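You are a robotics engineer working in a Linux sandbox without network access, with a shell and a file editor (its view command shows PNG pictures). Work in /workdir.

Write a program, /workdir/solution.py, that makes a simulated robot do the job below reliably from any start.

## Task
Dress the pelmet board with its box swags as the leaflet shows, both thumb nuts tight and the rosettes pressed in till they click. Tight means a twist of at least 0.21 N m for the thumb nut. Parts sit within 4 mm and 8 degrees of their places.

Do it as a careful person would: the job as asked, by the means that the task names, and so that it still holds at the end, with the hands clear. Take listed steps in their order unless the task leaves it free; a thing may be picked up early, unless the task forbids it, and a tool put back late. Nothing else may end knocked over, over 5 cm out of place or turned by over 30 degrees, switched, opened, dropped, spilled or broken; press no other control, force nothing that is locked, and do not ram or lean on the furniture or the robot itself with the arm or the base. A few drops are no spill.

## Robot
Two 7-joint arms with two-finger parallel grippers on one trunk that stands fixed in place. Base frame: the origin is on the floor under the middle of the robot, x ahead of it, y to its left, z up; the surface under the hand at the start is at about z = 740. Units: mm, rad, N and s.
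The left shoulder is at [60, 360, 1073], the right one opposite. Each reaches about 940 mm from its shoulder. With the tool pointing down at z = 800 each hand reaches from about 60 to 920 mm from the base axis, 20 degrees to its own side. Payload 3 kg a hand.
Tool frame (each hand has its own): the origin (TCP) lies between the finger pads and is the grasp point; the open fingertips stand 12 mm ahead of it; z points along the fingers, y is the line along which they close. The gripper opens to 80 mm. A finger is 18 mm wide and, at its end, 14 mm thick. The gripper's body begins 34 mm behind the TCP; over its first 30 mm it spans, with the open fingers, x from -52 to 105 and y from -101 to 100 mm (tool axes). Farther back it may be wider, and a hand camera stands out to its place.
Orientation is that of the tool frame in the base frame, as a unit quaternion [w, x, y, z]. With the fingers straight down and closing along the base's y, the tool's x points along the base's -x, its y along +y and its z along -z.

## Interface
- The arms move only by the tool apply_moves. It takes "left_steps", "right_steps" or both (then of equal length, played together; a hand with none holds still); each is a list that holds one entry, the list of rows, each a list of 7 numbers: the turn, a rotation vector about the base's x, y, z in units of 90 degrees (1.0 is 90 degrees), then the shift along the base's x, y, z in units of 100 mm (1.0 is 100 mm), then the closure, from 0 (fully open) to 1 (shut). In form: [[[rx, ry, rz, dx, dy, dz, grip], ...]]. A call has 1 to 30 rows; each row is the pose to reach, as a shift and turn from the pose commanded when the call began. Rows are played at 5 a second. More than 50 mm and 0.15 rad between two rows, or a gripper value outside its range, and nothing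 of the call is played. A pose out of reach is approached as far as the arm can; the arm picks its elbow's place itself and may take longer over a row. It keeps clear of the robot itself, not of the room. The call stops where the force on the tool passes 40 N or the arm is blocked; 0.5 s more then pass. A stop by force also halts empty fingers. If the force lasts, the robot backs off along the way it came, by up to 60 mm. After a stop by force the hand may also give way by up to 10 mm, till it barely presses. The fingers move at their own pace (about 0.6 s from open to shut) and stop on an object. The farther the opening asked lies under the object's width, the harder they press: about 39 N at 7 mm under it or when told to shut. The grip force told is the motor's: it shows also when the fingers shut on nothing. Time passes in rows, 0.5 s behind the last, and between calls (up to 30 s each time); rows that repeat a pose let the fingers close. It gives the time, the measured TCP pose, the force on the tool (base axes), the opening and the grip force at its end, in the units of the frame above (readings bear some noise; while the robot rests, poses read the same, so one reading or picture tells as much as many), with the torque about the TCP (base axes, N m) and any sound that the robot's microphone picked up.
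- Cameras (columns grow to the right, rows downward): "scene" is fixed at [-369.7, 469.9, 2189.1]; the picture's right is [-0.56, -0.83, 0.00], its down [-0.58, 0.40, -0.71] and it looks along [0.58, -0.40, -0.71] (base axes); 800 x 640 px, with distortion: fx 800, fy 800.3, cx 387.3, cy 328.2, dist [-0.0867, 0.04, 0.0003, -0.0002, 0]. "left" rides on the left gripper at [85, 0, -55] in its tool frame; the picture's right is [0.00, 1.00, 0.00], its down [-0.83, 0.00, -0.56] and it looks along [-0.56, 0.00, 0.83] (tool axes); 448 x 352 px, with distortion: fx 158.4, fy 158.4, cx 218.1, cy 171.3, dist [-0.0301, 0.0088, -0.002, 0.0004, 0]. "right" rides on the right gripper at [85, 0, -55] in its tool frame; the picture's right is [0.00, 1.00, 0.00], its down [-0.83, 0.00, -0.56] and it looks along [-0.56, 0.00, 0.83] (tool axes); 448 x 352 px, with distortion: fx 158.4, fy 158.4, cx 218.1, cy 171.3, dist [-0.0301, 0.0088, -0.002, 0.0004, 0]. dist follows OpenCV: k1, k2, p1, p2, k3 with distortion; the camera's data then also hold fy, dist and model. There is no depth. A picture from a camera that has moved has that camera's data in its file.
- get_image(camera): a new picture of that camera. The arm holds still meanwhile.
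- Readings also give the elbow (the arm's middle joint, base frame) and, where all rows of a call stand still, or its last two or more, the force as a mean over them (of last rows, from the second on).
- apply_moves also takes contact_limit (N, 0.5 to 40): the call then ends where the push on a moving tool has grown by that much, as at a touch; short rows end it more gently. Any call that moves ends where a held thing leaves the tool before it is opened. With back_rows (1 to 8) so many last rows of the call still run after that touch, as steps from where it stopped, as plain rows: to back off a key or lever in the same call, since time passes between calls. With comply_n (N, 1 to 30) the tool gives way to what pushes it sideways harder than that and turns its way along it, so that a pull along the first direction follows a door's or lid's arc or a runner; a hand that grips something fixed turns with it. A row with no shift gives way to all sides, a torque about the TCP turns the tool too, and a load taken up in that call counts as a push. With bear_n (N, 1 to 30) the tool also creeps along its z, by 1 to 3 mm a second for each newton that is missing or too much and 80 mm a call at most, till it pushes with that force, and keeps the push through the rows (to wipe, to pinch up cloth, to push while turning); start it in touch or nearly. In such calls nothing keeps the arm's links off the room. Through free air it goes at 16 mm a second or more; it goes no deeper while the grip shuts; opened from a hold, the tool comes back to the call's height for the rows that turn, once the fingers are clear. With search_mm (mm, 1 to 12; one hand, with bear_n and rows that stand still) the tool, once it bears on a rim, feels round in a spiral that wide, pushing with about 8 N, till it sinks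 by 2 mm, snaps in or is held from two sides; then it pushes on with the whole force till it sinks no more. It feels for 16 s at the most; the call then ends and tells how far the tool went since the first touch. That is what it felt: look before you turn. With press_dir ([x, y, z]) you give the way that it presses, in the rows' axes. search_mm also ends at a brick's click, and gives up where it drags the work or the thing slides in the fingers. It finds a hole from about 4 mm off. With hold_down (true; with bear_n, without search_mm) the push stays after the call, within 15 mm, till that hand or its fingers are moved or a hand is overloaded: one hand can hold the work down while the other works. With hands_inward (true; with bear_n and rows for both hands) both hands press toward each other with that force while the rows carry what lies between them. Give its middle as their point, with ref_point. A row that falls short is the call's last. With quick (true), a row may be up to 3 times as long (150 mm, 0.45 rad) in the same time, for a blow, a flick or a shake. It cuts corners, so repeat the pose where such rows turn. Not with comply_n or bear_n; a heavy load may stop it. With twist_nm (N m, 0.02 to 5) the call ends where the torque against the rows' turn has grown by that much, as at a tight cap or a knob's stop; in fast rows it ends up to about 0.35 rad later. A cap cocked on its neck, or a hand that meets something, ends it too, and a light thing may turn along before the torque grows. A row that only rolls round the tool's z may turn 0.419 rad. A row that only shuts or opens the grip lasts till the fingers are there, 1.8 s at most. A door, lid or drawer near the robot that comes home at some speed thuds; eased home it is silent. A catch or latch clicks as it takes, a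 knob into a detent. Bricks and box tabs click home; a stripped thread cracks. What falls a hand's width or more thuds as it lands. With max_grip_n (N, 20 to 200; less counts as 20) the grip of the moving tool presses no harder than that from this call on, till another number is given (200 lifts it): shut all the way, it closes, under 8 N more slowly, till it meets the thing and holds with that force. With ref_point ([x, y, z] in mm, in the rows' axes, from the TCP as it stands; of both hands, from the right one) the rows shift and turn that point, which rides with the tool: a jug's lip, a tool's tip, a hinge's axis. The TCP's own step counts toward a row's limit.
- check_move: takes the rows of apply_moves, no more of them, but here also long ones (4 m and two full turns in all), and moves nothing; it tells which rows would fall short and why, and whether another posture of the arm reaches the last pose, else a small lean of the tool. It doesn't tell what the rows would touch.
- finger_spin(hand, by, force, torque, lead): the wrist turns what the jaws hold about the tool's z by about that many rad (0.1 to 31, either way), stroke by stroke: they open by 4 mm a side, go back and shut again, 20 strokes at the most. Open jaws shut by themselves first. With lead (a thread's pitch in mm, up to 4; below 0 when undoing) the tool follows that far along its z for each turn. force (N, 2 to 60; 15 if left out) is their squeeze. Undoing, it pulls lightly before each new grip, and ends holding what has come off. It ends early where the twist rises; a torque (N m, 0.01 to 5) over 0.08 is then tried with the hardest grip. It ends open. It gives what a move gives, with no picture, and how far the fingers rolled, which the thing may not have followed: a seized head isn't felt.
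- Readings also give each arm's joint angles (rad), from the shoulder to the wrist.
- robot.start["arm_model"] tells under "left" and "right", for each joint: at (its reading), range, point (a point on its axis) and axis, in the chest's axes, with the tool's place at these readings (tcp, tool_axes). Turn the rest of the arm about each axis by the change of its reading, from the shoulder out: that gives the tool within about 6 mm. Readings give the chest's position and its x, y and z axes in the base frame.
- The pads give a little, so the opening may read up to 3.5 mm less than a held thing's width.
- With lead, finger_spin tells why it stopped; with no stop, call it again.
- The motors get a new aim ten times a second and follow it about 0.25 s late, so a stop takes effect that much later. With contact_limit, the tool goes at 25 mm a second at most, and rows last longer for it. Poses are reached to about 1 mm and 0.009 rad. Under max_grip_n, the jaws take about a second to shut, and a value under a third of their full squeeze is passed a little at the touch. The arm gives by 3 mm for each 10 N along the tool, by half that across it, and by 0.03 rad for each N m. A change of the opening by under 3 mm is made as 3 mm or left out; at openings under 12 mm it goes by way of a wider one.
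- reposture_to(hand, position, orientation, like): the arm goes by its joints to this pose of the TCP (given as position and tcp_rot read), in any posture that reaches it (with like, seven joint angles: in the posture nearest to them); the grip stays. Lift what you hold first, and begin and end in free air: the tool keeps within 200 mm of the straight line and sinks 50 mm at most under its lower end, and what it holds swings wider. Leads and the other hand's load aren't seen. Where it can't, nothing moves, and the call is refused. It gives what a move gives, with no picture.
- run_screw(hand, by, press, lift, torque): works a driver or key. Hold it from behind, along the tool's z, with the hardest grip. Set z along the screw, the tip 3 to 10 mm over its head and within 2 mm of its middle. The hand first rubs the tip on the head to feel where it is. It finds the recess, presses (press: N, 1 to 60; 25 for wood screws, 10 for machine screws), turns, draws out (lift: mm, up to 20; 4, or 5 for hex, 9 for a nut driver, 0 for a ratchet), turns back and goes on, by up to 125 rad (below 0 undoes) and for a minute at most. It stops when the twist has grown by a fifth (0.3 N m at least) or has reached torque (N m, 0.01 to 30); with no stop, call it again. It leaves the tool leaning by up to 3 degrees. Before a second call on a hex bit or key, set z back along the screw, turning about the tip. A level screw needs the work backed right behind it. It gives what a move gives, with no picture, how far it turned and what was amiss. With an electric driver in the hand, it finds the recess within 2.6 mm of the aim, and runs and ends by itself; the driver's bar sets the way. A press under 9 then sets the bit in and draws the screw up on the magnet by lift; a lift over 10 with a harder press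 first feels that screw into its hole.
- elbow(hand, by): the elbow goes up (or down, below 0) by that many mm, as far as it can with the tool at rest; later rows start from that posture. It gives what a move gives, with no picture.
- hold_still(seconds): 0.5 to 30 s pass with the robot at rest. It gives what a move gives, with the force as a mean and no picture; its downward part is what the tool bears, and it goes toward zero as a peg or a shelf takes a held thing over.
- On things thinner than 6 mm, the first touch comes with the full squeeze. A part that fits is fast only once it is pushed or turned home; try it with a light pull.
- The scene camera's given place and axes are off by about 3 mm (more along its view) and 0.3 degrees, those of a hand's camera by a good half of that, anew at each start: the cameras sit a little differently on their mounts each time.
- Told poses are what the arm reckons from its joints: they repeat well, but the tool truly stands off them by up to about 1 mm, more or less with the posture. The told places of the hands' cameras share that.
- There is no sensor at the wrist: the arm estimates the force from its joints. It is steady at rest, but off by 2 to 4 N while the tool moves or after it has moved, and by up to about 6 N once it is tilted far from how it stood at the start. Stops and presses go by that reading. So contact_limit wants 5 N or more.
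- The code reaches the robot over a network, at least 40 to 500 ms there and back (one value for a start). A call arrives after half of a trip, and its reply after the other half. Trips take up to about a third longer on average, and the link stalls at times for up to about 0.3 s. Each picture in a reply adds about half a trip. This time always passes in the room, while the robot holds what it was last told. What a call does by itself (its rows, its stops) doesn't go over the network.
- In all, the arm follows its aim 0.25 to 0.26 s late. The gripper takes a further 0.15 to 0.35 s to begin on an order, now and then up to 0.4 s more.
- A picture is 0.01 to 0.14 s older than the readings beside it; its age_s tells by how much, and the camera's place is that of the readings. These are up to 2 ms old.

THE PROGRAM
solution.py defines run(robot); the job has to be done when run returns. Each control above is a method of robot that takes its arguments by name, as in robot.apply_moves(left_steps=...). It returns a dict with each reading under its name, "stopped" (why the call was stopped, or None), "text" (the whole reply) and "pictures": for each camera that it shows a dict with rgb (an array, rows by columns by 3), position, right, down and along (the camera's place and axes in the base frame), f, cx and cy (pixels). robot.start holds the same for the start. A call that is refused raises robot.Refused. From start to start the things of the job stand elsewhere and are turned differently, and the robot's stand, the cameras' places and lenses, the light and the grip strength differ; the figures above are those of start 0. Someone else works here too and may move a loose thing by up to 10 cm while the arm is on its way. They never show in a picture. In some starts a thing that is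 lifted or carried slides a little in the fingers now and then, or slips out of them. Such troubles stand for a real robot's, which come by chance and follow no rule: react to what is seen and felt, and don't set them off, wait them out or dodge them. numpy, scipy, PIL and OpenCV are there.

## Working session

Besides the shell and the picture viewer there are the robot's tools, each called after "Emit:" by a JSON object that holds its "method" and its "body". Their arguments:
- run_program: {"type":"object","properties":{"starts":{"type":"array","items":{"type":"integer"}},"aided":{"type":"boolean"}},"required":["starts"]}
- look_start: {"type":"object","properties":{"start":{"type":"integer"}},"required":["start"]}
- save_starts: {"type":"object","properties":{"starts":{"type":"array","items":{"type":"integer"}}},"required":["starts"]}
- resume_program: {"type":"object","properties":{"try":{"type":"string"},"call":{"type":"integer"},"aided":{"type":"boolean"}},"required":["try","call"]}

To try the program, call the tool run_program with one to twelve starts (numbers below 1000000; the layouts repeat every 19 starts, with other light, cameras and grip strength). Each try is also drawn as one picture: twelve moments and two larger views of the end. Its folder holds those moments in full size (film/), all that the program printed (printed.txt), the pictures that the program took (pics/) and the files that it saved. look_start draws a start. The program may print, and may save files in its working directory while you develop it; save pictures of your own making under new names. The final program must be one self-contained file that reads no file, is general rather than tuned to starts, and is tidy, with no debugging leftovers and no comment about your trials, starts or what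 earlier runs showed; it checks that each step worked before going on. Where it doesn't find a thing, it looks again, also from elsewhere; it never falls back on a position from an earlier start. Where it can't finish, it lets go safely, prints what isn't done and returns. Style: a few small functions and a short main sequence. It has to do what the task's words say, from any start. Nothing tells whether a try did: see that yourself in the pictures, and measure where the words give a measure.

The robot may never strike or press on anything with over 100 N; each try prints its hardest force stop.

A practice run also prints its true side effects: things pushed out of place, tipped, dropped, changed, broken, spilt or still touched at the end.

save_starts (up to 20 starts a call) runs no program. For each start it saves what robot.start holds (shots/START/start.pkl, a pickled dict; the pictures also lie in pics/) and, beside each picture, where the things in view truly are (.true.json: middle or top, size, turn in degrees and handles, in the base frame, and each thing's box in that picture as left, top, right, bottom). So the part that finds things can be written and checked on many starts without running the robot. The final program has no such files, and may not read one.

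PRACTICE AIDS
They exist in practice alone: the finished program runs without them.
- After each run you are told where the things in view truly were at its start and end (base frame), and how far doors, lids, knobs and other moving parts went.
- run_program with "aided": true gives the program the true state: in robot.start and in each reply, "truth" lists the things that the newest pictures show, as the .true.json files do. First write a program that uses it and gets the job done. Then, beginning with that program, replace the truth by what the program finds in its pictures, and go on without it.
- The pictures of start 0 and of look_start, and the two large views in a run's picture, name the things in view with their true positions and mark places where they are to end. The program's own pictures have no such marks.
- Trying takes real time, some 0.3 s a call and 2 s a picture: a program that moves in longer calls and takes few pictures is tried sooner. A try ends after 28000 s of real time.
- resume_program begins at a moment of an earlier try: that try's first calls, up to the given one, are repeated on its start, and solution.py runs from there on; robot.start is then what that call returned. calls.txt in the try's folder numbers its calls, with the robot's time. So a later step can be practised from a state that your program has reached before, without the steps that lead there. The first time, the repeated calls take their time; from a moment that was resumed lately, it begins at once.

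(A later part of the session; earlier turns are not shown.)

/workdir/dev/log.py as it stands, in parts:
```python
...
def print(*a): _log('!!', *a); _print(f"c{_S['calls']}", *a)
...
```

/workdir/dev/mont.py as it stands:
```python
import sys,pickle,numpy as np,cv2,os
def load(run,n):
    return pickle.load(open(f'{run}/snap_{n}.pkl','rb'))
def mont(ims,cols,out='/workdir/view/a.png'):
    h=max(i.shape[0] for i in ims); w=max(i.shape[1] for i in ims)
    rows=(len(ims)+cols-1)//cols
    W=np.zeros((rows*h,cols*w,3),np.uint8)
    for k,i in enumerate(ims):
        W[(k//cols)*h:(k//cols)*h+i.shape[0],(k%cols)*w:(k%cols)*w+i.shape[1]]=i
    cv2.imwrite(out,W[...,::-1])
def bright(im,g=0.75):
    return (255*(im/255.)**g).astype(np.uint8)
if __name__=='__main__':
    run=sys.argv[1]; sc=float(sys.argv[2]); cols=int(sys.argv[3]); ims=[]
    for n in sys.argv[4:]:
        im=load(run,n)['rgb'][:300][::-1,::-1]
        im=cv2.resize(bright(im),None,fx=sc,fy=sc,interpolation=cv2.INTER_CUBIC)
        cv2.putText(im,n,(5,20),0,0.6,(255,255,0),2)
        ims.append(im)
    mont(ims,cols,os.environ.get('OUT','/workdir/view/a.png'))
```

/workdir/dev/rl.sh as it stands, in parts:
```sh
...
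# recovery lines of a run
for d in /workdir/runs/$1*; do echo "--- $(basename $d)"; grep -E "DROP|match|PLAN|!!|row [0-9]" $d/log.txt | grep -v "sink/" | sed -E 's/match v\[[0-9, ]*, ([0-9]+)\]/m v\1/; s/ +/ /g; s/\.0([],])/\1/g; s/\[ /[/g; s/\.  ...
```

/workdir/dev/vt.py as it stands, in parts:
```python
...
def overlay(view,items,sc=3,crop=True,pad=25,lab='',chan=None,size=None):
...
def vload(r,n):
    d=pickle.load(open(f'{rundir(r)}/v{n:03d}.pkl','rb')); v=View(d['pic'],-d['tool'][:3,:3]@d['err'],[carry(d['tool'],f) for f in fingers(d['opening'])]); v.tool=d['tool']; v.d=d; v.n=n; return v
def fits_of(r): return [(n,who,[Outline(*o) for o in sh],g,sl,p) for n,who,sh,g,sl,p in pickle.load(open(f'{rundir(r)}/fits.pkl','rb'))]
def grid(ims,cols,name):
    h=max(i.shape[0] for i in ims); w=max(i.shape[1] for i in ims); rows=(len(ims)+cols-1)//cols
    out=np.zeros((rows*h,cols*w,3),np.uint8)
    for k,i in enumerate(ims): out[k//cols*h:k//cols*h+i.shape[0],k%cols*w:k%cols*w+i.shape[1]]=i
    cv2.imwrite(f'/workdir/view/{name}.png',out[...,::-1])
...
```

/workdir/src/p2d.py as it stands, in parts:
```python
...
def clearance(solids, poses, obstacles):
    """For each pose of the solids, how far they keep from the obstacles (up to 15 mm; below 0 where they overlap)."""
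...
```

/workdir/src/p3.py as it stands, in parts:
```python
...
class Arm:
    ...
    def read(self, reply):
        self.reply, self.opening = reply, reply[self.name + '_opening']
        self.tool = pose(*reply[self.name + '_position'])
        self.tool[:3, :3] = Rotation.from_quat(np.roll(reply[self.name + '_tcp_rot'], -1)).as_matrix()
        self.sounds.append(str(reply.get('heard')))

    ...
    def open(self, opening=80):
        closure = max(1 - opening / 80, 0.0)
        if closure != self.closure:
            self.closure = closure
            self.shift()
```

Emit:
{"method": "run_program", "body": {"starts": [1,3,4,6,12,13,15,17], "aided": true}}

```text
start 1: the program ran to its end; ended at 1140 s after 521 calls; force stops 11, the hardest at 75 N; side effects: none; picture: runs/053_start1/film.png
truly, at the start (base frame, mm): sample swag middle [587.0, 235.0, 815.0], turned -90.0 degrees; sample swag middle [587.0, -535.0, 815.0], turned -90.0 degrees; pleated tail middle [733.0, 160.0, 832.0], turned -90.0 degrees; pleated tail middle [733.0, -460.0, 832.0], turned -90.0 degrees; fabric bell middle [732.0, 260.0, 858.0], turned -90.0 degrees; cover strip middle [665.0, -131.0, 756.0], turned -95.0 degrees; thumb nut middle [560.0, -51.0, 747.0], turned -120.0 degrees; gold rosette middle [760.0, -554.0, 814.0], turned -90.0 degrees; thumb nut middle [583.0, -154.0, 747.0], turned -87.0 degrees; gold rosette middle [760.0, -626.0, 814.0], turned -90.0 degrees
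truly, at the end (base frame, mm): sample swag middle [727.0, -36.0, 870.0], turned -90.0 degrees; sample swag middle [726.0, -265.0, 870.0], turned -90.0 degrees; pleated tail middle [724.0, 51.0, 851.0], turned -90.0 degrees; pleated tail middle [723.0, -353.0, 852.0], turned -90.0 degrees; fabric bell middle [722.0, -150.0, 878.0], turned -90.0 degrees; cover strip middle [751.0, -149.0, 943.0], turned -90.0 degrees; thumb nut middle [764.0, -260.0, 956.0], turned -121.0 degrees; gold rosette middle [761.0, -555.0, 817.0], turned -87.0 degrees; thumb nut middle [653.0, -229.0, 747.0], turned -87.0 degrees; gold rosette middle [691.0, -478.0, 756.0], turned 8.0 degrees
c250 the held thing left the tool; 5 more tries
c292 the thumb nut lies out of reach; 5 more tries
c295 the thumb nut lies out of reach; 4 more tries
c298 the thumb nut lies out of reach; 3 more tries
c301 the thumb nut lies out of reach; 2 more tries
c304 the thumb nut lies out of reach; 1 more tries
c307 the thumb nut lies out of reach; 0 more tries
GAVE UP 10 the thumb nut lies out of reach
c322 the held thing left the tool; 5 more tries
c336 stopped in row 2 (right hand): the force on the tool passed its limit at 61 N (the readings are from after the stop); 4 more tries
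c354 stopped in row 2 (right hand): the force on the tool passed its limit at 56 N (the readings are from after the stop); 3 more tries
c372 stopped in row 3 (right hand): the force on the tool passed its limit at 67 N (the readings are from after the stop); 2 more tries
c390 stopped in row 2 (right hand): the force on the tool passed its limit at 54 N (the readings are from after the stop); 1 more tries
c408 stopped in row 2 (right hand): the force on the tool passed its limit at 43 N (the readings are from after the stop); 0 more tries
GAVE UP 12 stopped in row 2 (right hand): the force on the tool passed its limit at 43 N (the readings are from after the stop)
c426 stopped in row 2 (right hand): the force on the tool passed its limit at 75 N (the readings are from after the stop); 5 more tries
c444 stopped in row 2 (right hand): the force on the tool passed its limit at 68 N (the readings are from after the stop); 4 more tries
c462 stopped in row 2 (right hand): the force on the tool passed its limit at 40 N (the readings are from after the stop); 3 more tries
c480 stopped in row 2 (right hand): the force on the tool passed its limit at 49 N (the readings are from after the stop); 2 more tries
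c498 stopped in row 2 (right hand): the force on the tool passed its limit at 52 N (the readings are from after the stop); 1 more tries
c516 stopped in row 2 (right hand): the force on the tool passed its limit at 55 N (the readings are from after the stop); 0 more tries
GAVE UP 14 stopped in row 2 (right hand): the force on the tool passed its limit at 55 N (the readings are from after the stop)
ALL DONE

start 3: the program ran to its end; ended at 1199 s after 538 calls; force stops 11, the hardest at 74 N; side effects: none; picture: runs/053_start3/film.png
truly, at the start (base frame, mm): sample swag middle [587.0, 235.0, 815.0], turned -90.0 degrees; sample swag middle [587.0, -535.0, 815.0], turned -90.0 degrees; pleated tail middle [733.0, 160.0, 832.0], turned -90.0 degrees; pleated tail middle [733.0, -460.0, 832.0], turned -90.0 degrees; fabric bell middle [732.0, 260.0, 858.0], turned -90.0 degrees; cover strip middle [657.0, -127.0, 756.0], turned -90.0 degrees; thumb nut middle [576.0, -159.0, 747.0], turned -100.0 degrees; gold rosette middle [760.0, -554.0, 814.0], turned -90.0 degrees; thumb nut middle [569.0, -102.0, 747.0], turned -119.0 degrees; gold rosette middle [760.0, -626.0, 814.0], turned -90.0 degrees
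truly, at the end (base frame, mm): sample swag middle [727.0, -36.0, 870.0], turned -90.0 degrees; sample swag middle [727.0, -265.0, 870.0], turned -90.0 degrees; pleated tail middle [724.0, 52.0, 851.0], turned -90.0 degrees; pleated tail middle [724.0, -353.0, 852.0], turned -90.0 degrees; fabric bell middle [722.0, -151.0, 878.0], turned -90.0 degrees; cover strip middle [752.0, -151.0, 943.0], turned -90.0 degrees; thumb nut middle [634.0, -67.0, 747.0], turned -84.0 degrees; gold rosette middle [761.0, -555.0, 818.0], turned -90.0 degrees; thumb nut middle [764.0, -260.0, 956.0], turned -92.0 degrees; gold rosette middle [691.0, -628.0, 763.0], turned -90.0 degrees
c242 the held thing left the tool; 5 more tries
c255 stopped in row 4 (right hand): the held thing left the tool; 4 more tries
c308 the held thing left the tool; 5 more tries
c313 the thumb nut lies out of reach; 4 more tries
c315 the thumb nut lies out of reach; 3 more tries
c317 the thumb nut lies out of reach; 2 more tries
c322 the thumb nut lies out of reach; 1 more tries
c325 the thumb nut lies out of reach; 0 more tries
GAVE UP 10 the thumb nut lies out of reach
c339 the held thing left the tool; 5 more tries
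c353 stopped in row 2 (right hand): the force on the tool passed its limit at 64 N (the readings are from after the stop); 4 more tries
c371 stopped in row 2 (right hand): the force on the tool passed its limit at 56 N (the readings are from after the stop); 3 more tries
c389 stopped in row 2 (right hand): the force on the tool passed its limit at 74 N (the readings are from after the stop); 2 more tries
c407 stopped in row 2 (right hand): the force on the tool passed its limit at 55 N (the readings are from after the stop); 1 more tries
c425 stopped in row 2 (right hand): the force on the tool passed its limit at 71 N (the readings are from after the stop); 0 more tries
GAVE UP 12 stopped in row 2 (right hand): the force on the tool passed its limit at 71 N (the readings are from after the stop)
c443 stopped in row 3 (right hand): the force on the tool passed its limit at 69 N (the readings are from after the stop); 5 more tries
c461 stopped in row 2 (right hand): the force on the tool passed its limit at 40 N (the readings are from after the stop); 4 more tries
c479 stopped in row 3 (right hand): the force on the tool passed its limit at 74 N (the readings are from after the stop); 3 more tries
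c497 stopped in row 3 (right hand): the force on the tool passed its limit at 56 N (the readings are from after the stop); 2 more tries
c515 stopped in row 3 (right hand): the force on the tool passed its limit at 66 N (the readings are from after the stop); 1 more tries
c533 stopped in row 3 (right hand): the force on the tool passed its limit at 73 N (the readings are from after the stop); 0 more tries
GAVE UP 14 stopped in row 3 (right hand): the force on the tool passed its limit at 73 N (the readings are from after the stop)
ALL DONE

start 4: the program ran to its end; ended at 1633 s after 742 calls; force stops 6, the hardest at 84 N; side effects: pm nut1 on the floor; picture: runs/053_start4/film.png
truly, at the start (base frame, mm): sample swag middle [587.0, 235.0, 815.0], turned -90.0 degrees; sample swag middle [587.0, -535.0, 815.0], turned -90.0 degrees; pleated tail middle [733.0, 160.0, 832.0], turned -90.0 degrees; pleated tail middle [733.0, -460.0, 832.0], turned -90.0 degrees; fabric bell middle [732.0, 260.0, 858.0], turned -90.0 degrees; cover strip middle [667.0, -142.0, 756.0], turned -99.0 degrees; thumb nut middle [555.0, -64.0, 747.0], turned -104.0 degrees; gold rosette middle [760.0, -554.0, 814.0], turned -90.0 degrees; thumb nut middle [551.0, -140.0, 747.0], turned -95.0 degrees; gold rosette middle [760.0, -626.0, 814.0], turned -90.0 degrees
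truly, at the end (base frame, mm): sample swag middle [726.0, -36.0, 870.0], turned -90.0 degrees; sample swag middle [727.0, -265.0, 870.0], turned -90.0 degrees; pleated tail middle [723.0, 52.0, 852.0], turned -89.0 degrees; pleated tail middle [723.0, -352.0, 852.0], turned -90.0 degrees; fabric bell middle [721.0, -150.0, 877.0], turned -90.0 degrees; cover strip middle [751.0, -150.0, 943.0], turned -90.0 degrees; thumb nut middle [764.0, -260.0, 956.0], turned -124.0 degrees; gold rosette middle [762.0, -553.0, 819.0], turned -91.0 degrees; thumb nut middle [512.0, -262.0, 7.0], turned 51.0 degrees; gold rosette middle [714.0, 52.0, 943.0], turned -90.0 degrees
c151 stopped in row 3 (left hand): the held thing left the tool; 5 more tries
c320 the held thing left the tool; 5 more tries
c402 the thumb nut lies out of reach; 5 more tries
c436 the thumb nut lies out of reach; 4 more tries
c470 the thumb nut lies out of reach; 3 more tries
c504 the thumb nut lies out of reach; 2 more tries
c538 the thumb nut lies out of reach; 1 more tries
c572 the thumb nut lies out of reach; 0 more tries
GAVE UP 10 the thumb nut lies out of reach
c583 stopped in row 2 (right hand): the force on the tool passed its limit at 43 N (the readings are from after the stop); 5 more tries
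c636 stopped in row 3 (right hand): the force on the tool passed its limit at 74 N (the readings are from after the stop); 5 more tries
c654 stopped in row 2 (right hand): the force on the tool passed its limit at 43 N (the readings are from after the stop); 4 more tries
c672 stopped in row 2 (right hand): the force on the tool passed its limit at 57 N (the readings are from after the stop); 3 more tries
c690 stopped in row 3 (right hand): the force on the tool passed its limit at 84 N (the readings are from after the stop); 2 more tries
c726 the rosette lies out of reach; 1 more tries
c737 stopped in row 3 (right hand): the force on the tool passed its limit at 79 N (the readings are from after the stop); 0 more tries
GAVE UP 14 stopped in row 3 (right hand): the force on the tool passed its limit at 79 N (the readings are from after the stop)
ALL DONE

start 6: the program ran to its end; ended at 1178 s after 517 calls; force stops 11, the hardest at 63 N; side effects: none; picture: runs/053_start6/film.png
truly, at the start (base frame, mm): sample swag middle [587.0, 235.0, 815.0], turned -90.0 degrees; sample swag middle [587.0, -535.0, 815.0], turned -90.0 degrees; pleated tail middle [733.0, 160.0, 832.0], turned -90.0 degrees; pleated tail middle [733.0, -460.0, 832.0], turned -90.0 degrees; fabric bell middle [732.0, 260.0, 858.0], turned -90.0 degrees; cover strip middle [679.0, -151.0, 756.0], turned -88.0 degrees; thumb nut middle [558.0, -123.0, 747.0], turned -122.0 degrees; gold rosette middle [760.0, -554.0, 814.0], turned -90.0 degrees; thumb nut middle [561.0, -233.0, 747.0], turned -81.0 degrees; gold rosette middle [760.0, -626.0, 814.0], turned -90.0 degrees
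truly, at the end (base frame, mm): sample swag middle [726.0, -36.0, 870.0], turned -90.0 degrees; sample swag middle [726.0, -265.0, 870.0], turned -90.0 degrees; pleated tail middle [724.0, 52.0, 852.0], turned -90.0 degrees; pleated tail middle [723.0, -353.0, 852.0], turned -90.0 degrees; fabric bell middle [722.0, -151.0, 877.0], turned -90.0 degrees; cover strip middle [751.0, -150.0, 943.0], turned -90.0 degrees; thumb nut middle [764.0, -40.0, 964.0], turned -113.0 degrees; gold rosette middle [761.0, -553.0, 815.0], turned -90.0 degrees; gold rosette middle [691.0, -551.0, 756.0], turned 8.0 degrees
c227 the held thing left the tool; 5 more tries
c279 the held thing left the tool; 5 more tries
c314 stopped in row 2 (right hand): the force on the tool passed its limit at 49 N (the readings are from after the stop); 5 more tries
c332 stopped in row 2 (right hand): the force on the tool passed its limit at 63 N (the readings are from after the stop); 4 more tries
c350 stopped in row 2 (right hand): the force on the tool passed its limit at 55 N (the readings are from after the stop); 3 more tries
c368 stopped in row 2 (right hand): the force on the tool passed its limit at 40 N (the readings are from after the stop); 2 more tries
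c386 stopped in row 2 (right hand): the force on the tool passed its limit at 49 N (the readings are from after the stop); 1 more tries
c404 stopped in row 2 (right hand): the force on the tool passed its limit at 40 N (the readings are from after the stop); 0 more tries
GAVE UP 12 stopped in row 2 (right hand): the force on the tool passed its limit at 40 N (the readings are from after the stop)
c426 the held thing left the tool; 5 more tries
c440 stopped in row 2 (right hand): the force on the tool passed its limit at 40 N (the readings are from after the stop); 4 more tries
c458 stopped in row 2 (right hand): the force on the tool passed its limit at 40 N (the readings are from after the stop); 3 more tries
c476 stopped in row 3 (right hand): the force on the tool passed its limit at 50 N (the readings are from after the stop); 2 more tries
c494 stopped in row 2 (right hand): the force on the tool passed its limit at 48 N (the readings are from after the stop); 1 more tries
c512 stopped in row 2 (right hand): the force on the tool passed its limit at 46 N (the readings are from after the stop); 0 more tries
GAVE UP 14 stopped in row 2 (right hand): the force on the tool passed its limit at 46 N (the readings are from after the stop)
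ALL DONE

start 12: the program ran to its end; ended at 1161 s after 543 calls; force stops 11, the hardest at 108 N; side effects: none; picture: runs/053_start12/film.png
truly, at the start (base frame, mm): sample swag middle [587.0, 235.0, 815.0], turned -90.0 degrees; sample swag middle [587.0, -535.0, 815.0], turned -90.0 degrees; pleated tail middle [733.0, 160.0, 832.0], turned -90.0 degrees; pleated tail middle [733.0, -460.0, 832.0], turned -90.0 degrees; fabric bell middle [732.0, 260.0, 858.0], turned -90.0 degrees; cover strip middle [676.0, -141.0, 756.0], turned -94.0 degrees; thumb nut middle [555.0, -13.0, 747.0], turned -107.0 degrees; gold rosette middle [760.0, -554.0, 814.0], turned -90.0 degrees; thumb nut middle [550.0, -263.0, 747.0], turned -116.0 degrees; gold rosette middle [760.0, -626.0, 814.0], turned -90.0 degrees
truly, at the end (base frame, mm): 
c232 the held thing left the tool; 5 more tries
c276 the thumb nut is not where it was; 5 more tries
c283 the thumb nut is not where it was; 4 more tries
c298 the thumb nut is no longer as it was gripped; 3 more tries
c314 the thumb nut is not where it was; 2 more tries
c321 the thumb nut is not where it was; 1 more tries
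c328 the thumb nut is not where it was; 0 more tries
GAVE UP 10 the thumb nut is not where it was
c344 the held thing left the tool; 5 more tries
c358 stopped in row 2 (right hand): the force on the tool passed its limit at 40 N (the readings are from after the stop); 4 more tries
c376 stopped in row 2 (right hand): the force on the tool passed its limit at 41 N (the readings are from after the stop); 3 more tries
c394 stopped in row 2 (right hand): the force on the tool passed its limit at 41 N (the readings are from after the stop); 2 more tries
c412 stopped in row 2 (right hand): the force on the tool passed its limit at 45 N (the readings are from after the stop); 1 more tries
c430 stopped in row 2 (right hand): the force on the tool passed its limit at 76 N (the readings are from after the stop); 0 more tries
GAVE UP 12 stopped in row 2 (right hand): the force on the tool passed its limit at 76 N (the readings are from after the stop)
c448 stopped in row 2 (right hand): the force on the tool passed its limit at 58 N (the readings are from after the stop); 5 more tries
c466 stopped in row 3 (right hand): the force on the tool passed its limit at 63 N (the readings are from after the stop); 4 more tries
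c484 stopped in row 3 (right hand): the force on the tool passed its limit at 73 N (the readings are from after the stop); 3 more tries
c502 stopped in row 2 (right hand): the force on the tool passed its limit at 58 N (the readings are from after the stop); 2 more tries
c520 stopped in row 3 (right hand): the force on the tool passed its limit at 42 N (the readings are from after the stop); 1 more tries
c538 stopped in row 2 (right hand): the force on the tool passed its limit at 108 N (the readings are from after the stop); 0 more tries
GAVE UP 14 stopped in row 2 (right hand): the force on the tool passed its limit at 108 N (the readings are from after the stop)
ALL DONE

start 13: the program ran to its end; ended at 627 s after 264 calls; force stops 0; side effects: none; picture: runs/053_start13/film.png
truly, at the start (base frame, mm): sample swag middle [587.0, 235.0, 815.0], turned -90.0 degrees; sample swag middle [587.0, -535.0, 815.0], turned -90.0 degrees; pleated tail middle [733.0, 160.0, 832.0], turned -90.0 degrees; pleated tail middle [733.0, -460.0, 832.0], turned -90.0 degrees; fabric bell middle [732.0, 260.0, 858.0], turned -90.0 degrees; cover strip middle [650.0, -132.0, 756.0], turned -90.0 degrees; thumb nut middle [562.0, -8.0, 747.0], turned -110.0 degrees; gold rosette middle [761.0, -554.0, 814.0], turned -90.0 degrees; thumb nut middle [558.0, -250.0, 747.0], turned -93.0 degrees; gold rosette middle [761.0, -626.0, 814.0], turned -90.0 degrees
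truly, at the end (base frame, mm): sample swag middle [725.0, -37.0, 921.0], turned -98.0 degrees; sample swag middle [727.0, -265.0, 870.0], turned -90.0 degrees; pleated tail middle [623.0, -683.0, 772.0], turned 73.0 degrees; pleated tail middle [733.0, -460.0, 832.0], turned -90.0 degrees; fabric bell middle [671.0, -184.0, 776.0], turned -77.0 degrees; cover strip middle [603.0, -130.0, 756.0], turned -90.0 degrees; thumb nut middle [543.0, -8.0, 747.0], turned -113.0 degrees; gold rosette middle [761.0, -554.0, 814.0], turned -90.0 degrees; thumb nut middle [542.0, -258.0, 747.0], turned -94.0 degrees; gold rosette middle [761.0, -626.0, 814.0], turned -90.0 degrees
c145 stopped in row 5 (left hand): the held thing left the tool; 5 more tries
c207 the tail is no longer as it was gripped; 4 more tries
c257 the fingers missed the tail; 3 more tries
GAVE UP 5 enough

start 15: the program ran to its end; ended at 1257 s after 558 calls; force stops 11, the hardest at 67 N; side effects: none; picture: runs/053_start15/film.png
truly, at the start (base frame, mm): sample swag middle [581.0, -249.0, 815.0], turned -135.0 degrees; sample swag middle [37.0, -793.0, 815.0], turned -135.0 degrees; pleated tail middle [632.0, -405.0, 832.0], turned -135.0 degrees; pleated tail middle [193.0, -844.0, 832.0], turned -135.0 degrees; fabric bell middle [701.0, -334.0, 858.0], turned -135.0 degrees; cover strip middle [365.0, -569.0, 756.0], turned -137.0 degrees; thumb nut middle [324.0, -480.0, 747.0], turned -151.0 degrees; gold rosette middle [146.0, -930.0, 814.0], turned -135.0 degrees; thumb nut middle [244.0, -556.0, 747.0], turned -119.0 degrees; gold rosette middle [95.0, -980.0, 814.0], turned -135.0 degrees
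truly, at the end (base frame, mm): sample swag middle [488.0, -540.0, 870.0], turned -135.0 degrees; sample swag middle [327.0, -701.0, 870.0], turned -135.0 degrees; pleated tail middle [548.0, -475.0, 851.0], turned -135.0 degrees; pleated tail middle [263.0, -761.0, 852.0], turned -135.0 degrees; fabric bell middle [403.0, -617.0, 878.0], turned -135.0 degrees; cover strip middle [425.0, -638.0, 943.0], turned -135.0 degrees; thumb nut middle [356.0, -724.0, 956.0], turned -167.0 degrees; gold rosette middle [144.0, -933.0, 815.0], turned -128.0 degrees; thumb nut middle [512.0, -569.0, 964.0], turned -112.0 degrees; gold rosette middle [114.0, -865.0, 756.0], turned -39.0 degrees
c233 the held thing left the tool; 5 more tries
c289 the held thing left the tool; 5 more tries
c359 the held thing left the tool; 5 more tries
c373 stopped in row 2 (right hand): the force on the tool passed its limit at 67 N (the readings are from after the stop); 4 more tries
c391 stopped in row 2 (right hand): the force on the tool passed its limit at 42 N (the readings are from after the stop); 3 more tries
c409 stopped in row 3 (right hand): the force on the tool passed its limit at 63 N (the readings are from after the stop); 2 more tries
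c427 stopped in row 2 (right hand): the force on the tool passed its limit at 43 N (the readings are from after the stop); 1 more tries
c445 stopped in row 3 (right hand): the force on the tool passed its limit at 50 N (the readings are from after the stop); 0 more tries
GAVE UP 12 stopped in row 3 (right hand): the force on the tool passed its limit at 50 N (the readings are from after the stop)
c463 stopped in row 2 (right hand): the force on the tool passed its limit at 47 N (the readings are from after the stop); 5 more tries
c481 stopped in row 3 (right hand): the force on the tool passed its limit at 59 N (the readings are from after the stop); 4 more tries
c499 stopped in row 2 (right hand): the force on the tool passed its limit at 40 N (the readings are from after the stop); 3 more tries
c517 stopped in row 2 (right hand): the force on the tool passed its limit at 40 N (the readings are from after the stop); 2 more tries
c535 stopped in row 2 (right hand): the force on the tool passed its limit at 40 N (the readings are from after the stop); 1 more tries
c553 stopped in row 3 (right hand): the force on the tool passed its limit at 53 N (the readings are from after the stop); 0 more tries
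GAVE UP 14 stopped in row 3 (right hand): the force on the tool passed its limit at 53 N (the readings are from after the stop)
ALL DONE

start 17: the program ran to its end; ended at 1612 s after 629 calls; force stops 7, the hardest at 82 N; side effects: none; picture: runs/053_start17/film.png
truly, at the start (base frame, mm): sample swag middle [587.0, 235.0, 815.0], turned -90.0 degrees; sample swag middle [587.0, -535.0, 815.0], turned -90.0 degrees; pleated tail middle [733.0, 160.0, 832.0], turned -90.0 degrees; pleated tail middle [733.0, -460.0, 832.0], turned -90.0 degrees; fabric bell middle [732.0, 260.0, 858.0], turned -90.0 degrees; cover strip middle [646.0, -141.0, 756.0], turned -86.0 degrees; thumb nut middle [543.0, -99.0, 747.0], turned -86.0 degrees; gold rosette middle [760.0, -554.0, 814.0], turned -90.0 degrees; thumb nut middle [548.0, -214.0, 747.0], turned -82.0 degrees; gold rosette middle [760.0, -626.0, 814.0], turned -90.0 degrees
truly, at the end (base frame, mm): sample swag middle [727.0, -36.0, 870.0], turned -90.0 degrees; sample swag middle [727.0, -265.0, 870.0], turned -90.0 degrees; pleated tail middle [724.0, 52.0, 851.0], turned -90.0 degrees; pleated tail middle [724.0, -353.0, 851.0], turned -90.0 degrees; fabric bell middle [722.0, -151.0, 878.0], turned -90.0 degrees; cover strip middle [752.0, -149.0, 943.0], turned -90.0 degrees; thumb nut middle [764.0, -260.0, 956.0], turned -94.0 degrees; gold rosette middle [762.0, -554.0, 819.0], turned -90.0 degrees; thumb nut middle [736.0, -66.0, 957.0], turned -81.0 degrees; gold rosette middle [690.0, -461.0, 756.0], turned 9.0 degrees
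c227 the held thing left the tool; 5 more tries
c278 the held thing left the tool; 5 more tries
c311 the thumb nut is not where it was; 4 more tries
c341 the thumb nut is not where it was; 3 more tries
c371 the thumb nut is not where it was; 2 more tries
c401 the thumb nut is not where it was; 1 more tries
c431 the thumb nut is not where it was; 0 more tries
GAVE UP 10 the thumb nut is not where it was
c447 the held thing left the tool; 5 more tries
c461 stopped in row 2 (right hand): the force on the tool passed its limit at 65 N (the readings are from after the stop); 4 more tries
c479 stopped in row 2 (right hand): the force on the tool passed its limit at 82 N (the readings are from after the stop); 3 more tries
c497 stopped in row 2 (right hand): the force on the tool passed its limit at 60 N (the readings are from after the stop); 2 more tries
c515 stopped in row 2 (right hand): the force on the tool passed its limit at 69 N (the readings are from after the stop); 1 more tries
c533 stopped in row 2 (right hand): the force on the tool passed its limit at 78 N (the readings are from after the stop); 0 more tries
GAVE UP 12 stopped in row 2 (right hand): the force on the tool passed its limit at 78 N (the readings are from after the stop)
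c564 the rosette lies out of reach; 5 more tries
c588 the rosette lies out of reach; 4 more tries
c599 stopped in row 3 (right hand): the force on the tool passed its limit at 72 N (the readings are from after the stop); 3 more tries
c617 stopped in row 2 (right hand): the force on the tool passed its limit at 44 N (the readings are from after the stop); 2 more tries
GAVE UP 14 enough
ALL DONE
```

```bash
cd /workdir; f(){ grep -v -E "open/|drift" | sed -E 's/ +/ /g; s/\.0([],])/\1/g; s/\[ /[/g; s/\. / /g' | cut -c1-${1:-170}; }; awk '/== set_nut \[1\]/{p=1} /== set_rosette/{p=0} p' runs/053_start12/log.txt | f | head -30; echo; awk '/== set_nut \[1\]/{p=1} /== set_rosette/{p=0} p' runs/053_start17/log.txt | f | head -16; echo; awk '/== set_nut \[-1\]/{p=1} /== set_rosette/{p=0} p' runs/053_start4/log.txt | grep -E "DROP|TRUTH|match|!!" | f | head -12
```

```text
== set_nut [1] call 268
 c273 v51 search [-171.9 46.5 0 ] [1 1.] | [-78.5 135.7 0 ] [0.2 0.4] | [-112.9 135.9 -0 ] [0.1 0.4]
 c276 v52 home_in at [-172.08 46.79 -170.91 -0 -0 -0.08] moved [-0.15 0.33 0.09 -0 -0 -0.08] [0.18 0.75]
!! the thumb nut is not where it was; 5 more tries
 c280 v53 search [-172.1 46.4 -0 ] [1 1.] | [-76.2 -138.4 -0 ] [0.4 0.4] | [-77.3 135.7 -0 ] [0.2 0.4]
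 c283 v54 home_in at [-172.18 47.12 -170.84 -0 -0 -0.08] moved [-0.11 0.73 0.13 -0 -0 -0.08] [0.14 0.85]
!! the thumb nut is not where it was; 4 more tries
 c287 v55 search [-172.2 46.7 -0 ] [1 1.] | [-108.9 136.7 0 ] [0.1 0.5] | [-83.2 -137.8 -0 ] [0.3 0.3]
 c290 v56 home_in at [-172.44 47.27 -170.84 -0 -0 -0.07] moved [-0.28 0.59 0.16 -0 -0 -0.07] [0.18 1 ]
 TRUTH thumb nut [765 -40 991 -46 180.] tool [764.83 -41.62 998.75]
 TRUTH thumb nut [764 -260 956 -125 0.] tool [764.83 -41.62 998.75]
 c298 v57 measure at moved [-0.95 0.05 -0.3 -0.02 -0.11 -0 ] [0.31 0.85]
 c298 v57 measure at moved [-0.77 0.11 -0.27 -0.03 -0.28 0 ] [0.33 0.65]
 c298 v57 measure at moved [-1.57 0.05 0.19 -0.01 0.67 0.01] [0.61 0 ]
 c298 v57 measure at moved [-1.08 0.03 -0.4 -0.02 0.15 -0 ] [0.83 0 ]
 c298 v57 measure at moved [-0.76 0.06 -0.03 0.02 -0.23 0.01] [0.46 0.55]
 c298 v57 measure at moved [-1.21 -0.04 -0.13 -0 -0.12 -0.01] [0.38 0.8 ]
 c298 v57 measure at moved [-0.73 0.01 -0.28 -0 0.3 0.01] [0.29 0.85]
 c298 v57 measure at moved [2.29 -0.16 0.75 0.01 -0.04 -0.02] [0.35 0.8 ]
 c298 v57 measure at moved [-0.55 0.06 -0.13 -0.01 0.39 0 ] [0.54 0 ]
 c298 v57 measure at moved [-0.36 0.02 -0.25 -0 0.15 0 ] [0.33 0.6 ]
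 c298 v57 measure at moved [-0.8 0.05 -0.36 -0.02 -0.06 -0 ] [0.31 0.85]
!! the thumb nut is no longer as it was gripped; 3 more tries
 c304 t704 r sink/apply_ [-171.8 47.75 -168.91 0.01 -0 -0.05] F [-3.7, -0.7, 0.1] o 29.0 row 19 (right hand): touch 
 c311 v58 search [-172 46.4 -0 ] [1 1.] | [-79.4 152.3 0 ] [0.6 0 ] | [-119 135.3 0 ] [0.2 0.4]
 c314 v59 home_in at [-172.18 47.55 -170.79 -0 -0 0.08] moved [-0.15 1.17 0.19 -0 -0 0.08] [0.32 0.75]
!! the thumb nut is not where it was; 2 more tries
 c318 v60 search [-172.1 46.8 -0 ] [1 1.] | [-76.4 -137.5 -0 ] [0.2 0.4] | [-113.1 135.7 -0 ] [0.2 0.4]
 c321 v61 home_in at [-171.96 47.44 -170.84 -0 -0 -0.06] moved [0.17 0.65 0.13 -0 -0 -0.06] [0.23 0.8 ]
!! the thumb nut is not where it was; 1 more tries

== set_nut [1] call 262
 c266 v53 search [-150.9 -56.4 0 ] [1 1.] | [-112 153.7 -0 ] [0.5 0.1] | [-78.7 136.4 -0 ] [0.2 0.4]
 c269 v54 home_in at [-150.23 -56.31 -170.63 -0 0 -0.02] moved [0.62 0.08 0.33 -0 0 -0.02] [1 1.]
 DROP thumb nut near [27 110 72.] call 277
!! the held thing left the tool; 5 more tries
 TRUTH thumb nut [736 -66 957 -81 0.] tool [606.92 -149.39 1034.24]
 c283 v55 search [-80.1 -137 0 ] [0.2 0.4] | [-97.4 -154.3 -0 ] [0.4 0 ] | [-79.3 153.2 0 ] [0.4 0 ]
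 c285 v56 search [-119 388.9 -0 ] [0.2 0.2] | [-138.4 348.6 0 ] [0.4 0 ] | [-135.5 369.8 -0 ] [0.4 0 ]
 c287 v57 search [-142.1 -410.7 0 ] [0 0.6] | [-84.7 150.8 0 ] [0.3 0 ] | [-142.9 -350.1 0 ] [0.4 0 ]
 c289 v58 search [-25 -245.1 0 ] [0.2 0.8] | [-24.4 243.5 0 ] [0.3 0.4] | [-78.1 -153.7 -0 ] [0.4 0 ]
 c293 v59 search [-158.8 320.2 0.3] [0.1 0.2 0.5] | [-158.7 376.5 0.2] [0 0.2 0.5] | [-154.9 296.4 2 ] [0.1 0.5 0 ]
 c300 v62 search [-50.4 -276.6 -19.7] [0.2 0.2 0.4] | [-63.4 -254.9 -41 ] [0.3 0.1 0.3] | [-58.2 -295.8 -19.6] [0.2 0.3 0 ]
 c300 v62 search [-61.8 -251.2 -39.6] [0.2 0.4 0.4] | [-42.8 -270.2 -19.8] [0.3 0.2 0.3] | [-97.2 -290.6 -39.5] [0.1 0.6 0 ]
 c300 v62 search [-61.5 -250.6 -39.7] [0.2 0.5 0.5] | [-35.5 -256 -21.1] [0.4 0.2 0.2] | [-76.5 -265.9 -39.4] [0.2 0.3 0.4]
 c300 v62 search [48.4 -404 0.1] [0.9 0.9 1 ] | [48.8 -476.6 -0.3] [0.9 0.8 1 ] | [73.5 -404.3 1.1] [0.4 0.3 0.5]
 c300 match v[59, 60, 61, 62] q 0.76 centre [-9 84 28.] up [0.38 0.4 -0.84] TRUE [-2 84 32.] tilt 0 vs 147 7s

 DROP thumb nut near [28 -110 72.] call 319
!! the held thing left the tool; 5 more tries
 TRUTH thumb nut [750 -256 959 -95 32.] tool [608.75 -150.26 1033.68]
 TRUTH thumb nut [765 -261 990 -104 0.] tool [765.45 -260.35 998.12]
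 TRUTH pleated tail [723 52 851 -89 0.] tool [764.68 -259.13 1013.92]
 TRUTH thumb nut [764 -260 964 -112 0.] tool [764.68 -259.13 1013.92]
 TRUTH thumb nut [512 -262 7 51 0.] tool [764.68 -259.13 1013.92]
 TRUTH thumb nut [764 -260 956 -125 0.] tool [764.14 -260.06 1010.71]
 c392 match v[77, 78, 79, 80] q 0.76 centre [-12 -400 -96.] up [-0.91 0.08 -0.4 ] TRUE [27 -110 32.] tilt 0 vs 114 7s
 c402 match v[77, 78, 79, 80, 81, 82, 83] q 0.83 centre [5 -402 -120.] up [-0.91 0.4 0.1 ] TRUE [27 -110 32.] tilt 0 vs 84 8s
!! the thumb nut lies out of reach; 5 more tries
 c426 match v[88, 89, 90, 91] q 0.75 centre [-11 -401 -95.] up [0.88 0.17 0.45] TRUE [27 -110 32.] tilt 0 vs 63 6s
```

```bash
cd /workdir && f(){ grep -v -E "drift|search" | sed -E 's/ +/ /g; s/\.0([],])/\1/g; s/\[ /[/g; s/\. / /g' | cut -c1-${1:-200}; }; awk '/== hang \[.tail/{p=1} p' runs/053_start13/log.txt | f | head -70
```

```text
== hang ['tail', 202] call 129
 c130 t275 l open/apply_ [-9.48 -1.2 62.08 30.93 -0.87 -177.15] F [0.5, -0.1, -0.8] o 80.1 
 c137 v30 home_in at [9.98 308.01 -8.15 0 0 -0.42] moved [1.12 -0.22 0.15 -0 -0 0.15] [1 1 1.]
 c138 t294 l open/apply_ [-4.55 307.81 41.75 0.03 0.03 -90.47] F [-0.2, 1.3, 0.2] o 68.0 
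 c140 t298 l open/apply_ [-4.45 308.33 -3.25 0.03 0.03 -90.47] F [-0.1, 1.6, 1.1] o 49.3 
 c145 t308 l move/apply_ [-55.86 202.26 41.99 0.03 -0.23 -90.06] F [-0.3, 1.1, -0.1] o 27.2 row 5 (left hand): the held thing left the tool 
!! stopped in row 5 (left hand): the held thing left the tool; 5 more tries
 c146 t309 l open/apply_ [-55.86 202.26 42.19 0.03 -0.23 -90.06] F [-0.1, 1.1, 0.1] o 59.4 
 c147 t311 l open/apply_ [-55.86 202.26 42.19 0.03 -0.23 -90.06] F [-0.2, 1, 0.1] o 80.1 
 TRUTH pleated tail [634 -9 787 51 102.] tool [676.68 250.88 1075.19]
 c158 t329 r open/apply_ [-336.52 -410.86 257.95 0.15 0.11 -0.06] F [1.2, -0.6, -1.1] o 79.8 
 c164 match v[34, 35, 36, 37] q 0.33 centre [-101 139 -146.] up [1 0.02 -0.1 ] TRUE [-103 140 -138.] tilt 102 vs 96 8s
 c174 match v[34, 35, 36, 37, 38, 39, 40] q 0.38 centre [-98 142 -147.] up [1 0.06 -0.05] TRUE [-103 140 -138.] tilt 102 vs 93 13s
 PLAN [('l', [-22, -0, -91], [-1, 0, 0.3], 62), ('r', [-14, 0, 5], [0, 0, -1], 50)] down [0.11 -0.19 -0.98] out [-26 1 18.] 1s
 c179 match v[39, 40, 41] RE centre [-97 142 -147.] up [1 0.06 -0.05] TRUE [-103 140 -138.] tilt 102 vs 93 moved [-0 1 1 -1 -0 0.]
 c181 t420 l open/apply_ [-102.02 146.42 -151.44 -8.22 -9.99 -44.34] F [-3.4, -0.9, 7.7] o 63.8 
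 c184 t426 l move/apply_ [-129.72 148.51 271.86 -7.73 -10.44 -42.84] F [-0.3, 0.4, -1.5] o 63.8 thud 
 TRUTH sample swag [725 -37 924 -103 47.] tool [607.26 37.76 1155.38]
 TRUTH pleated tail [612 27 1174 -6 73.] tool [607.26 37.76 1155.38]
 TRUTH fabric bell [671 -184 776 -77 80.] tool [607.26 37.76 1155.38]
 TRUTH cover strip [603 -130 756 -90 0.] tool [607.26 37.76 1155.38]
 c193 match v[42, 43, 44] RE centre [-130 174 229.] up [0.86 0.07 0.51] TRUE [-124 176 249.] tilt 73 vs 59 moved [-24 6 3 -4 -7 -1.]
 c193 v44 hand_over at [-130.77 108.04 282.94 47.34 -44.85 74.12] moved [-0.89 -0.03 -0.25 -0.78 -0.79 -1.46] [0.61 0 0 ]
 c194 t443 r open/apply_ [-121.8 77.28 318.82 6.88 -78.53 159.08] F [2.8, -0.5, 1.1] o 67.8 
 c196 t448 r open/apply_ [-131.38 96.51 275.03 1.88 -87.25 152.1 ] F [3.1, -0.8, 1.1] o 50.7 
 c197 t449 l open/apply_ [-128.98 186.24 230.38 -44.19 -36.85 -81.02] F [0.6, 2.2, -0.2] o 71.4 
 c198 t451 l open/apply_ [-128.98 186.24 230.38 -44.19 -36.85 -81.02] F [0.6, 2.3, -0.2] o 80.1 
 TRUTH pleated tail [699 48 885 -92 14.] tool [680.13 52.51 967.87]
 c207 v45 measure at moved [-0.16 -0.03 -0.24 -0.04 1.31 0.02] [0.26 0 0.05]
 c207 v45 measure at moved [0.03 0.3 -0.77 -0.09 -0.42 0.17] [0.31 0 0 ]
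 c207 v45 measure at moved [0.03 -0.07 -0.26 0.05 0.11 -0.14] [0.22 0.2 0 ]
 c207 v45 measure at moved [-0.45 0.16 -0.69 -0.03 -1.66 -0.17] [0.14 0.1 0 ]
 c207 v45 measure at moved [-0.01 0.06 -0.49 0.01 -1.04 -0.26] [0.23 0.1 0 ]
 c207 v45 measure at moved [-0.47 -0.13 -0.23 0.07 -0.71 0.02] [0.24 0 0.05]
 c207 v45 measure at moved [-0.67 0.02 -0.02 -0.01 0.93 0.09] [0.18 0 0 ]
 c207 v45 measure at moved [-0.02 0.01 -0.1 0.02 0.52 0.1 ] [0.19 0 0 ]
 c207 v45 measure at moved [-0.16 -0.31 -0.63 0.18 -1.26 0.23] [0.34 0.1 0.1 ]
 c207 v45 measure at moved [-0.8 -0.22 -0.25 0.08 -0.27 0.18] [0.2 0.05 0 ]
 c207 v45 measure at moved [-2.8 0.1 -0.24 0.02 0.53 0.01] [0.24 0 0.05]
!! the tail is no longer as it was gripped; 4 more tries
 c215 t496 r move/apply_ [-101.13 -510.44 -45.21 -18.23 -28.99 -63.23] F [-0.8, 0, -1.3] o 50.7 row 3 (right hand): touch 
 c216 t498 r open/apply_ [-100.83 -510.14 -45.11 -18.11 -28.99 -63.24] F [-0.8, 0.3, -1.1] o 58.5 
 TRUTH pleated tail [623 -683 772 73 90.] tool [676.87 251.37 1074.52]
 c228 t520 r open/apply_ [-336.73 -411.56 258.15 -0.08 -0.46 0.05] F [3, -0.1, -1.4] o 79.5 
 c234 match v[49, 50, 51, 52] q 0.60 centre [11 172 31.] up [-0.87 0.48 0.09] TRUE [-4 -311 -93.] tilt 0 vs 85 8s
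 c244 match v[49, 50, 51, 52, 53, 54, 55] q 0.59 centre [21 105 25.] up [-0.95 -0.24 0.18] TRUE [-4 -311 -93.] tilt 0 vs 80 12s
 PLAN [('r', [-29, -0, -45], [1, 0, 0.3], 62), ('l', [-14, 0, 5], [0, 0, -1], 50)] down [0.11 0.47 -0.88] out [-2 -9 28.] 1s
 c249 match v[54, 55, 56] RE centre [30 112 24.] up [-0.96 -0.24 0.16] TRUE [-4 -311 -93.] tilt 0 vs 81 moved [5 -6 5 -2 0 0.]
 c251 t602 r open/apply_ [12.88 150.18 54.46 13.84 -30.27 105.02] F [-4.7, 5.4, 14.2] o 42.0 
 c252 t604 r open/apply_ [10.68 151.78 59.16 14.74 -29.25 104.33] F [2.8, -0.3, 0.6] o 71.4 
!! the fingers missed the tail; 3 more tries
 TRUTH sample swag [725 -37 921 -98 32.] tool [675.76 251.1 1074.16]
```

```bash
cd /workdir
python3 - <<'E'
exec(open('/workdir/dev/vt.py').read())
F=fits_of('053_start12'); ims=[]
for n in (46,48,52,57):
    v=vload('053_start12',n); it=[(sh,p) for m,who,sh,g,sl,p in F if m==n][:1]
    print(n,[who for m,who,*_ in F if m==n][:1])
    if it: ims.append(overlay(v,it,lab=str(n),size=(450,400)))
v=vload('053_start13',42); im=(np.clip(v.rgb/1.7,0,1)**0.8*255).astype(np.uint8)[:290][::-1,::-1].copy(); ims.append(im)
v=vload('053_start13',43); im=(np.clip(v.rgb/1.7,0,1)**0.8*255).astype(np.uint8)[:290][::-1,::-1].copy(); ims.append(im)
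v=vload('053_start13',41); im=(np.clip(v.rgb/1.7,0,1)**0.8*255).astype(np.uint8)[:290][::-1,::-1].copy(); ims.append(im)
v=vload('053_start13',38); im=(np.clip(v.rgb/1.7,0,1)**0.8*255).astype(np.uint8)[:290][::-1,::-1].copy(); ims.append(im)
grid(ims,4,'a')
E
```

```text
46 ['home_in']
48 ['check_placed']
52 ['home_in']
57 ['measure']
```

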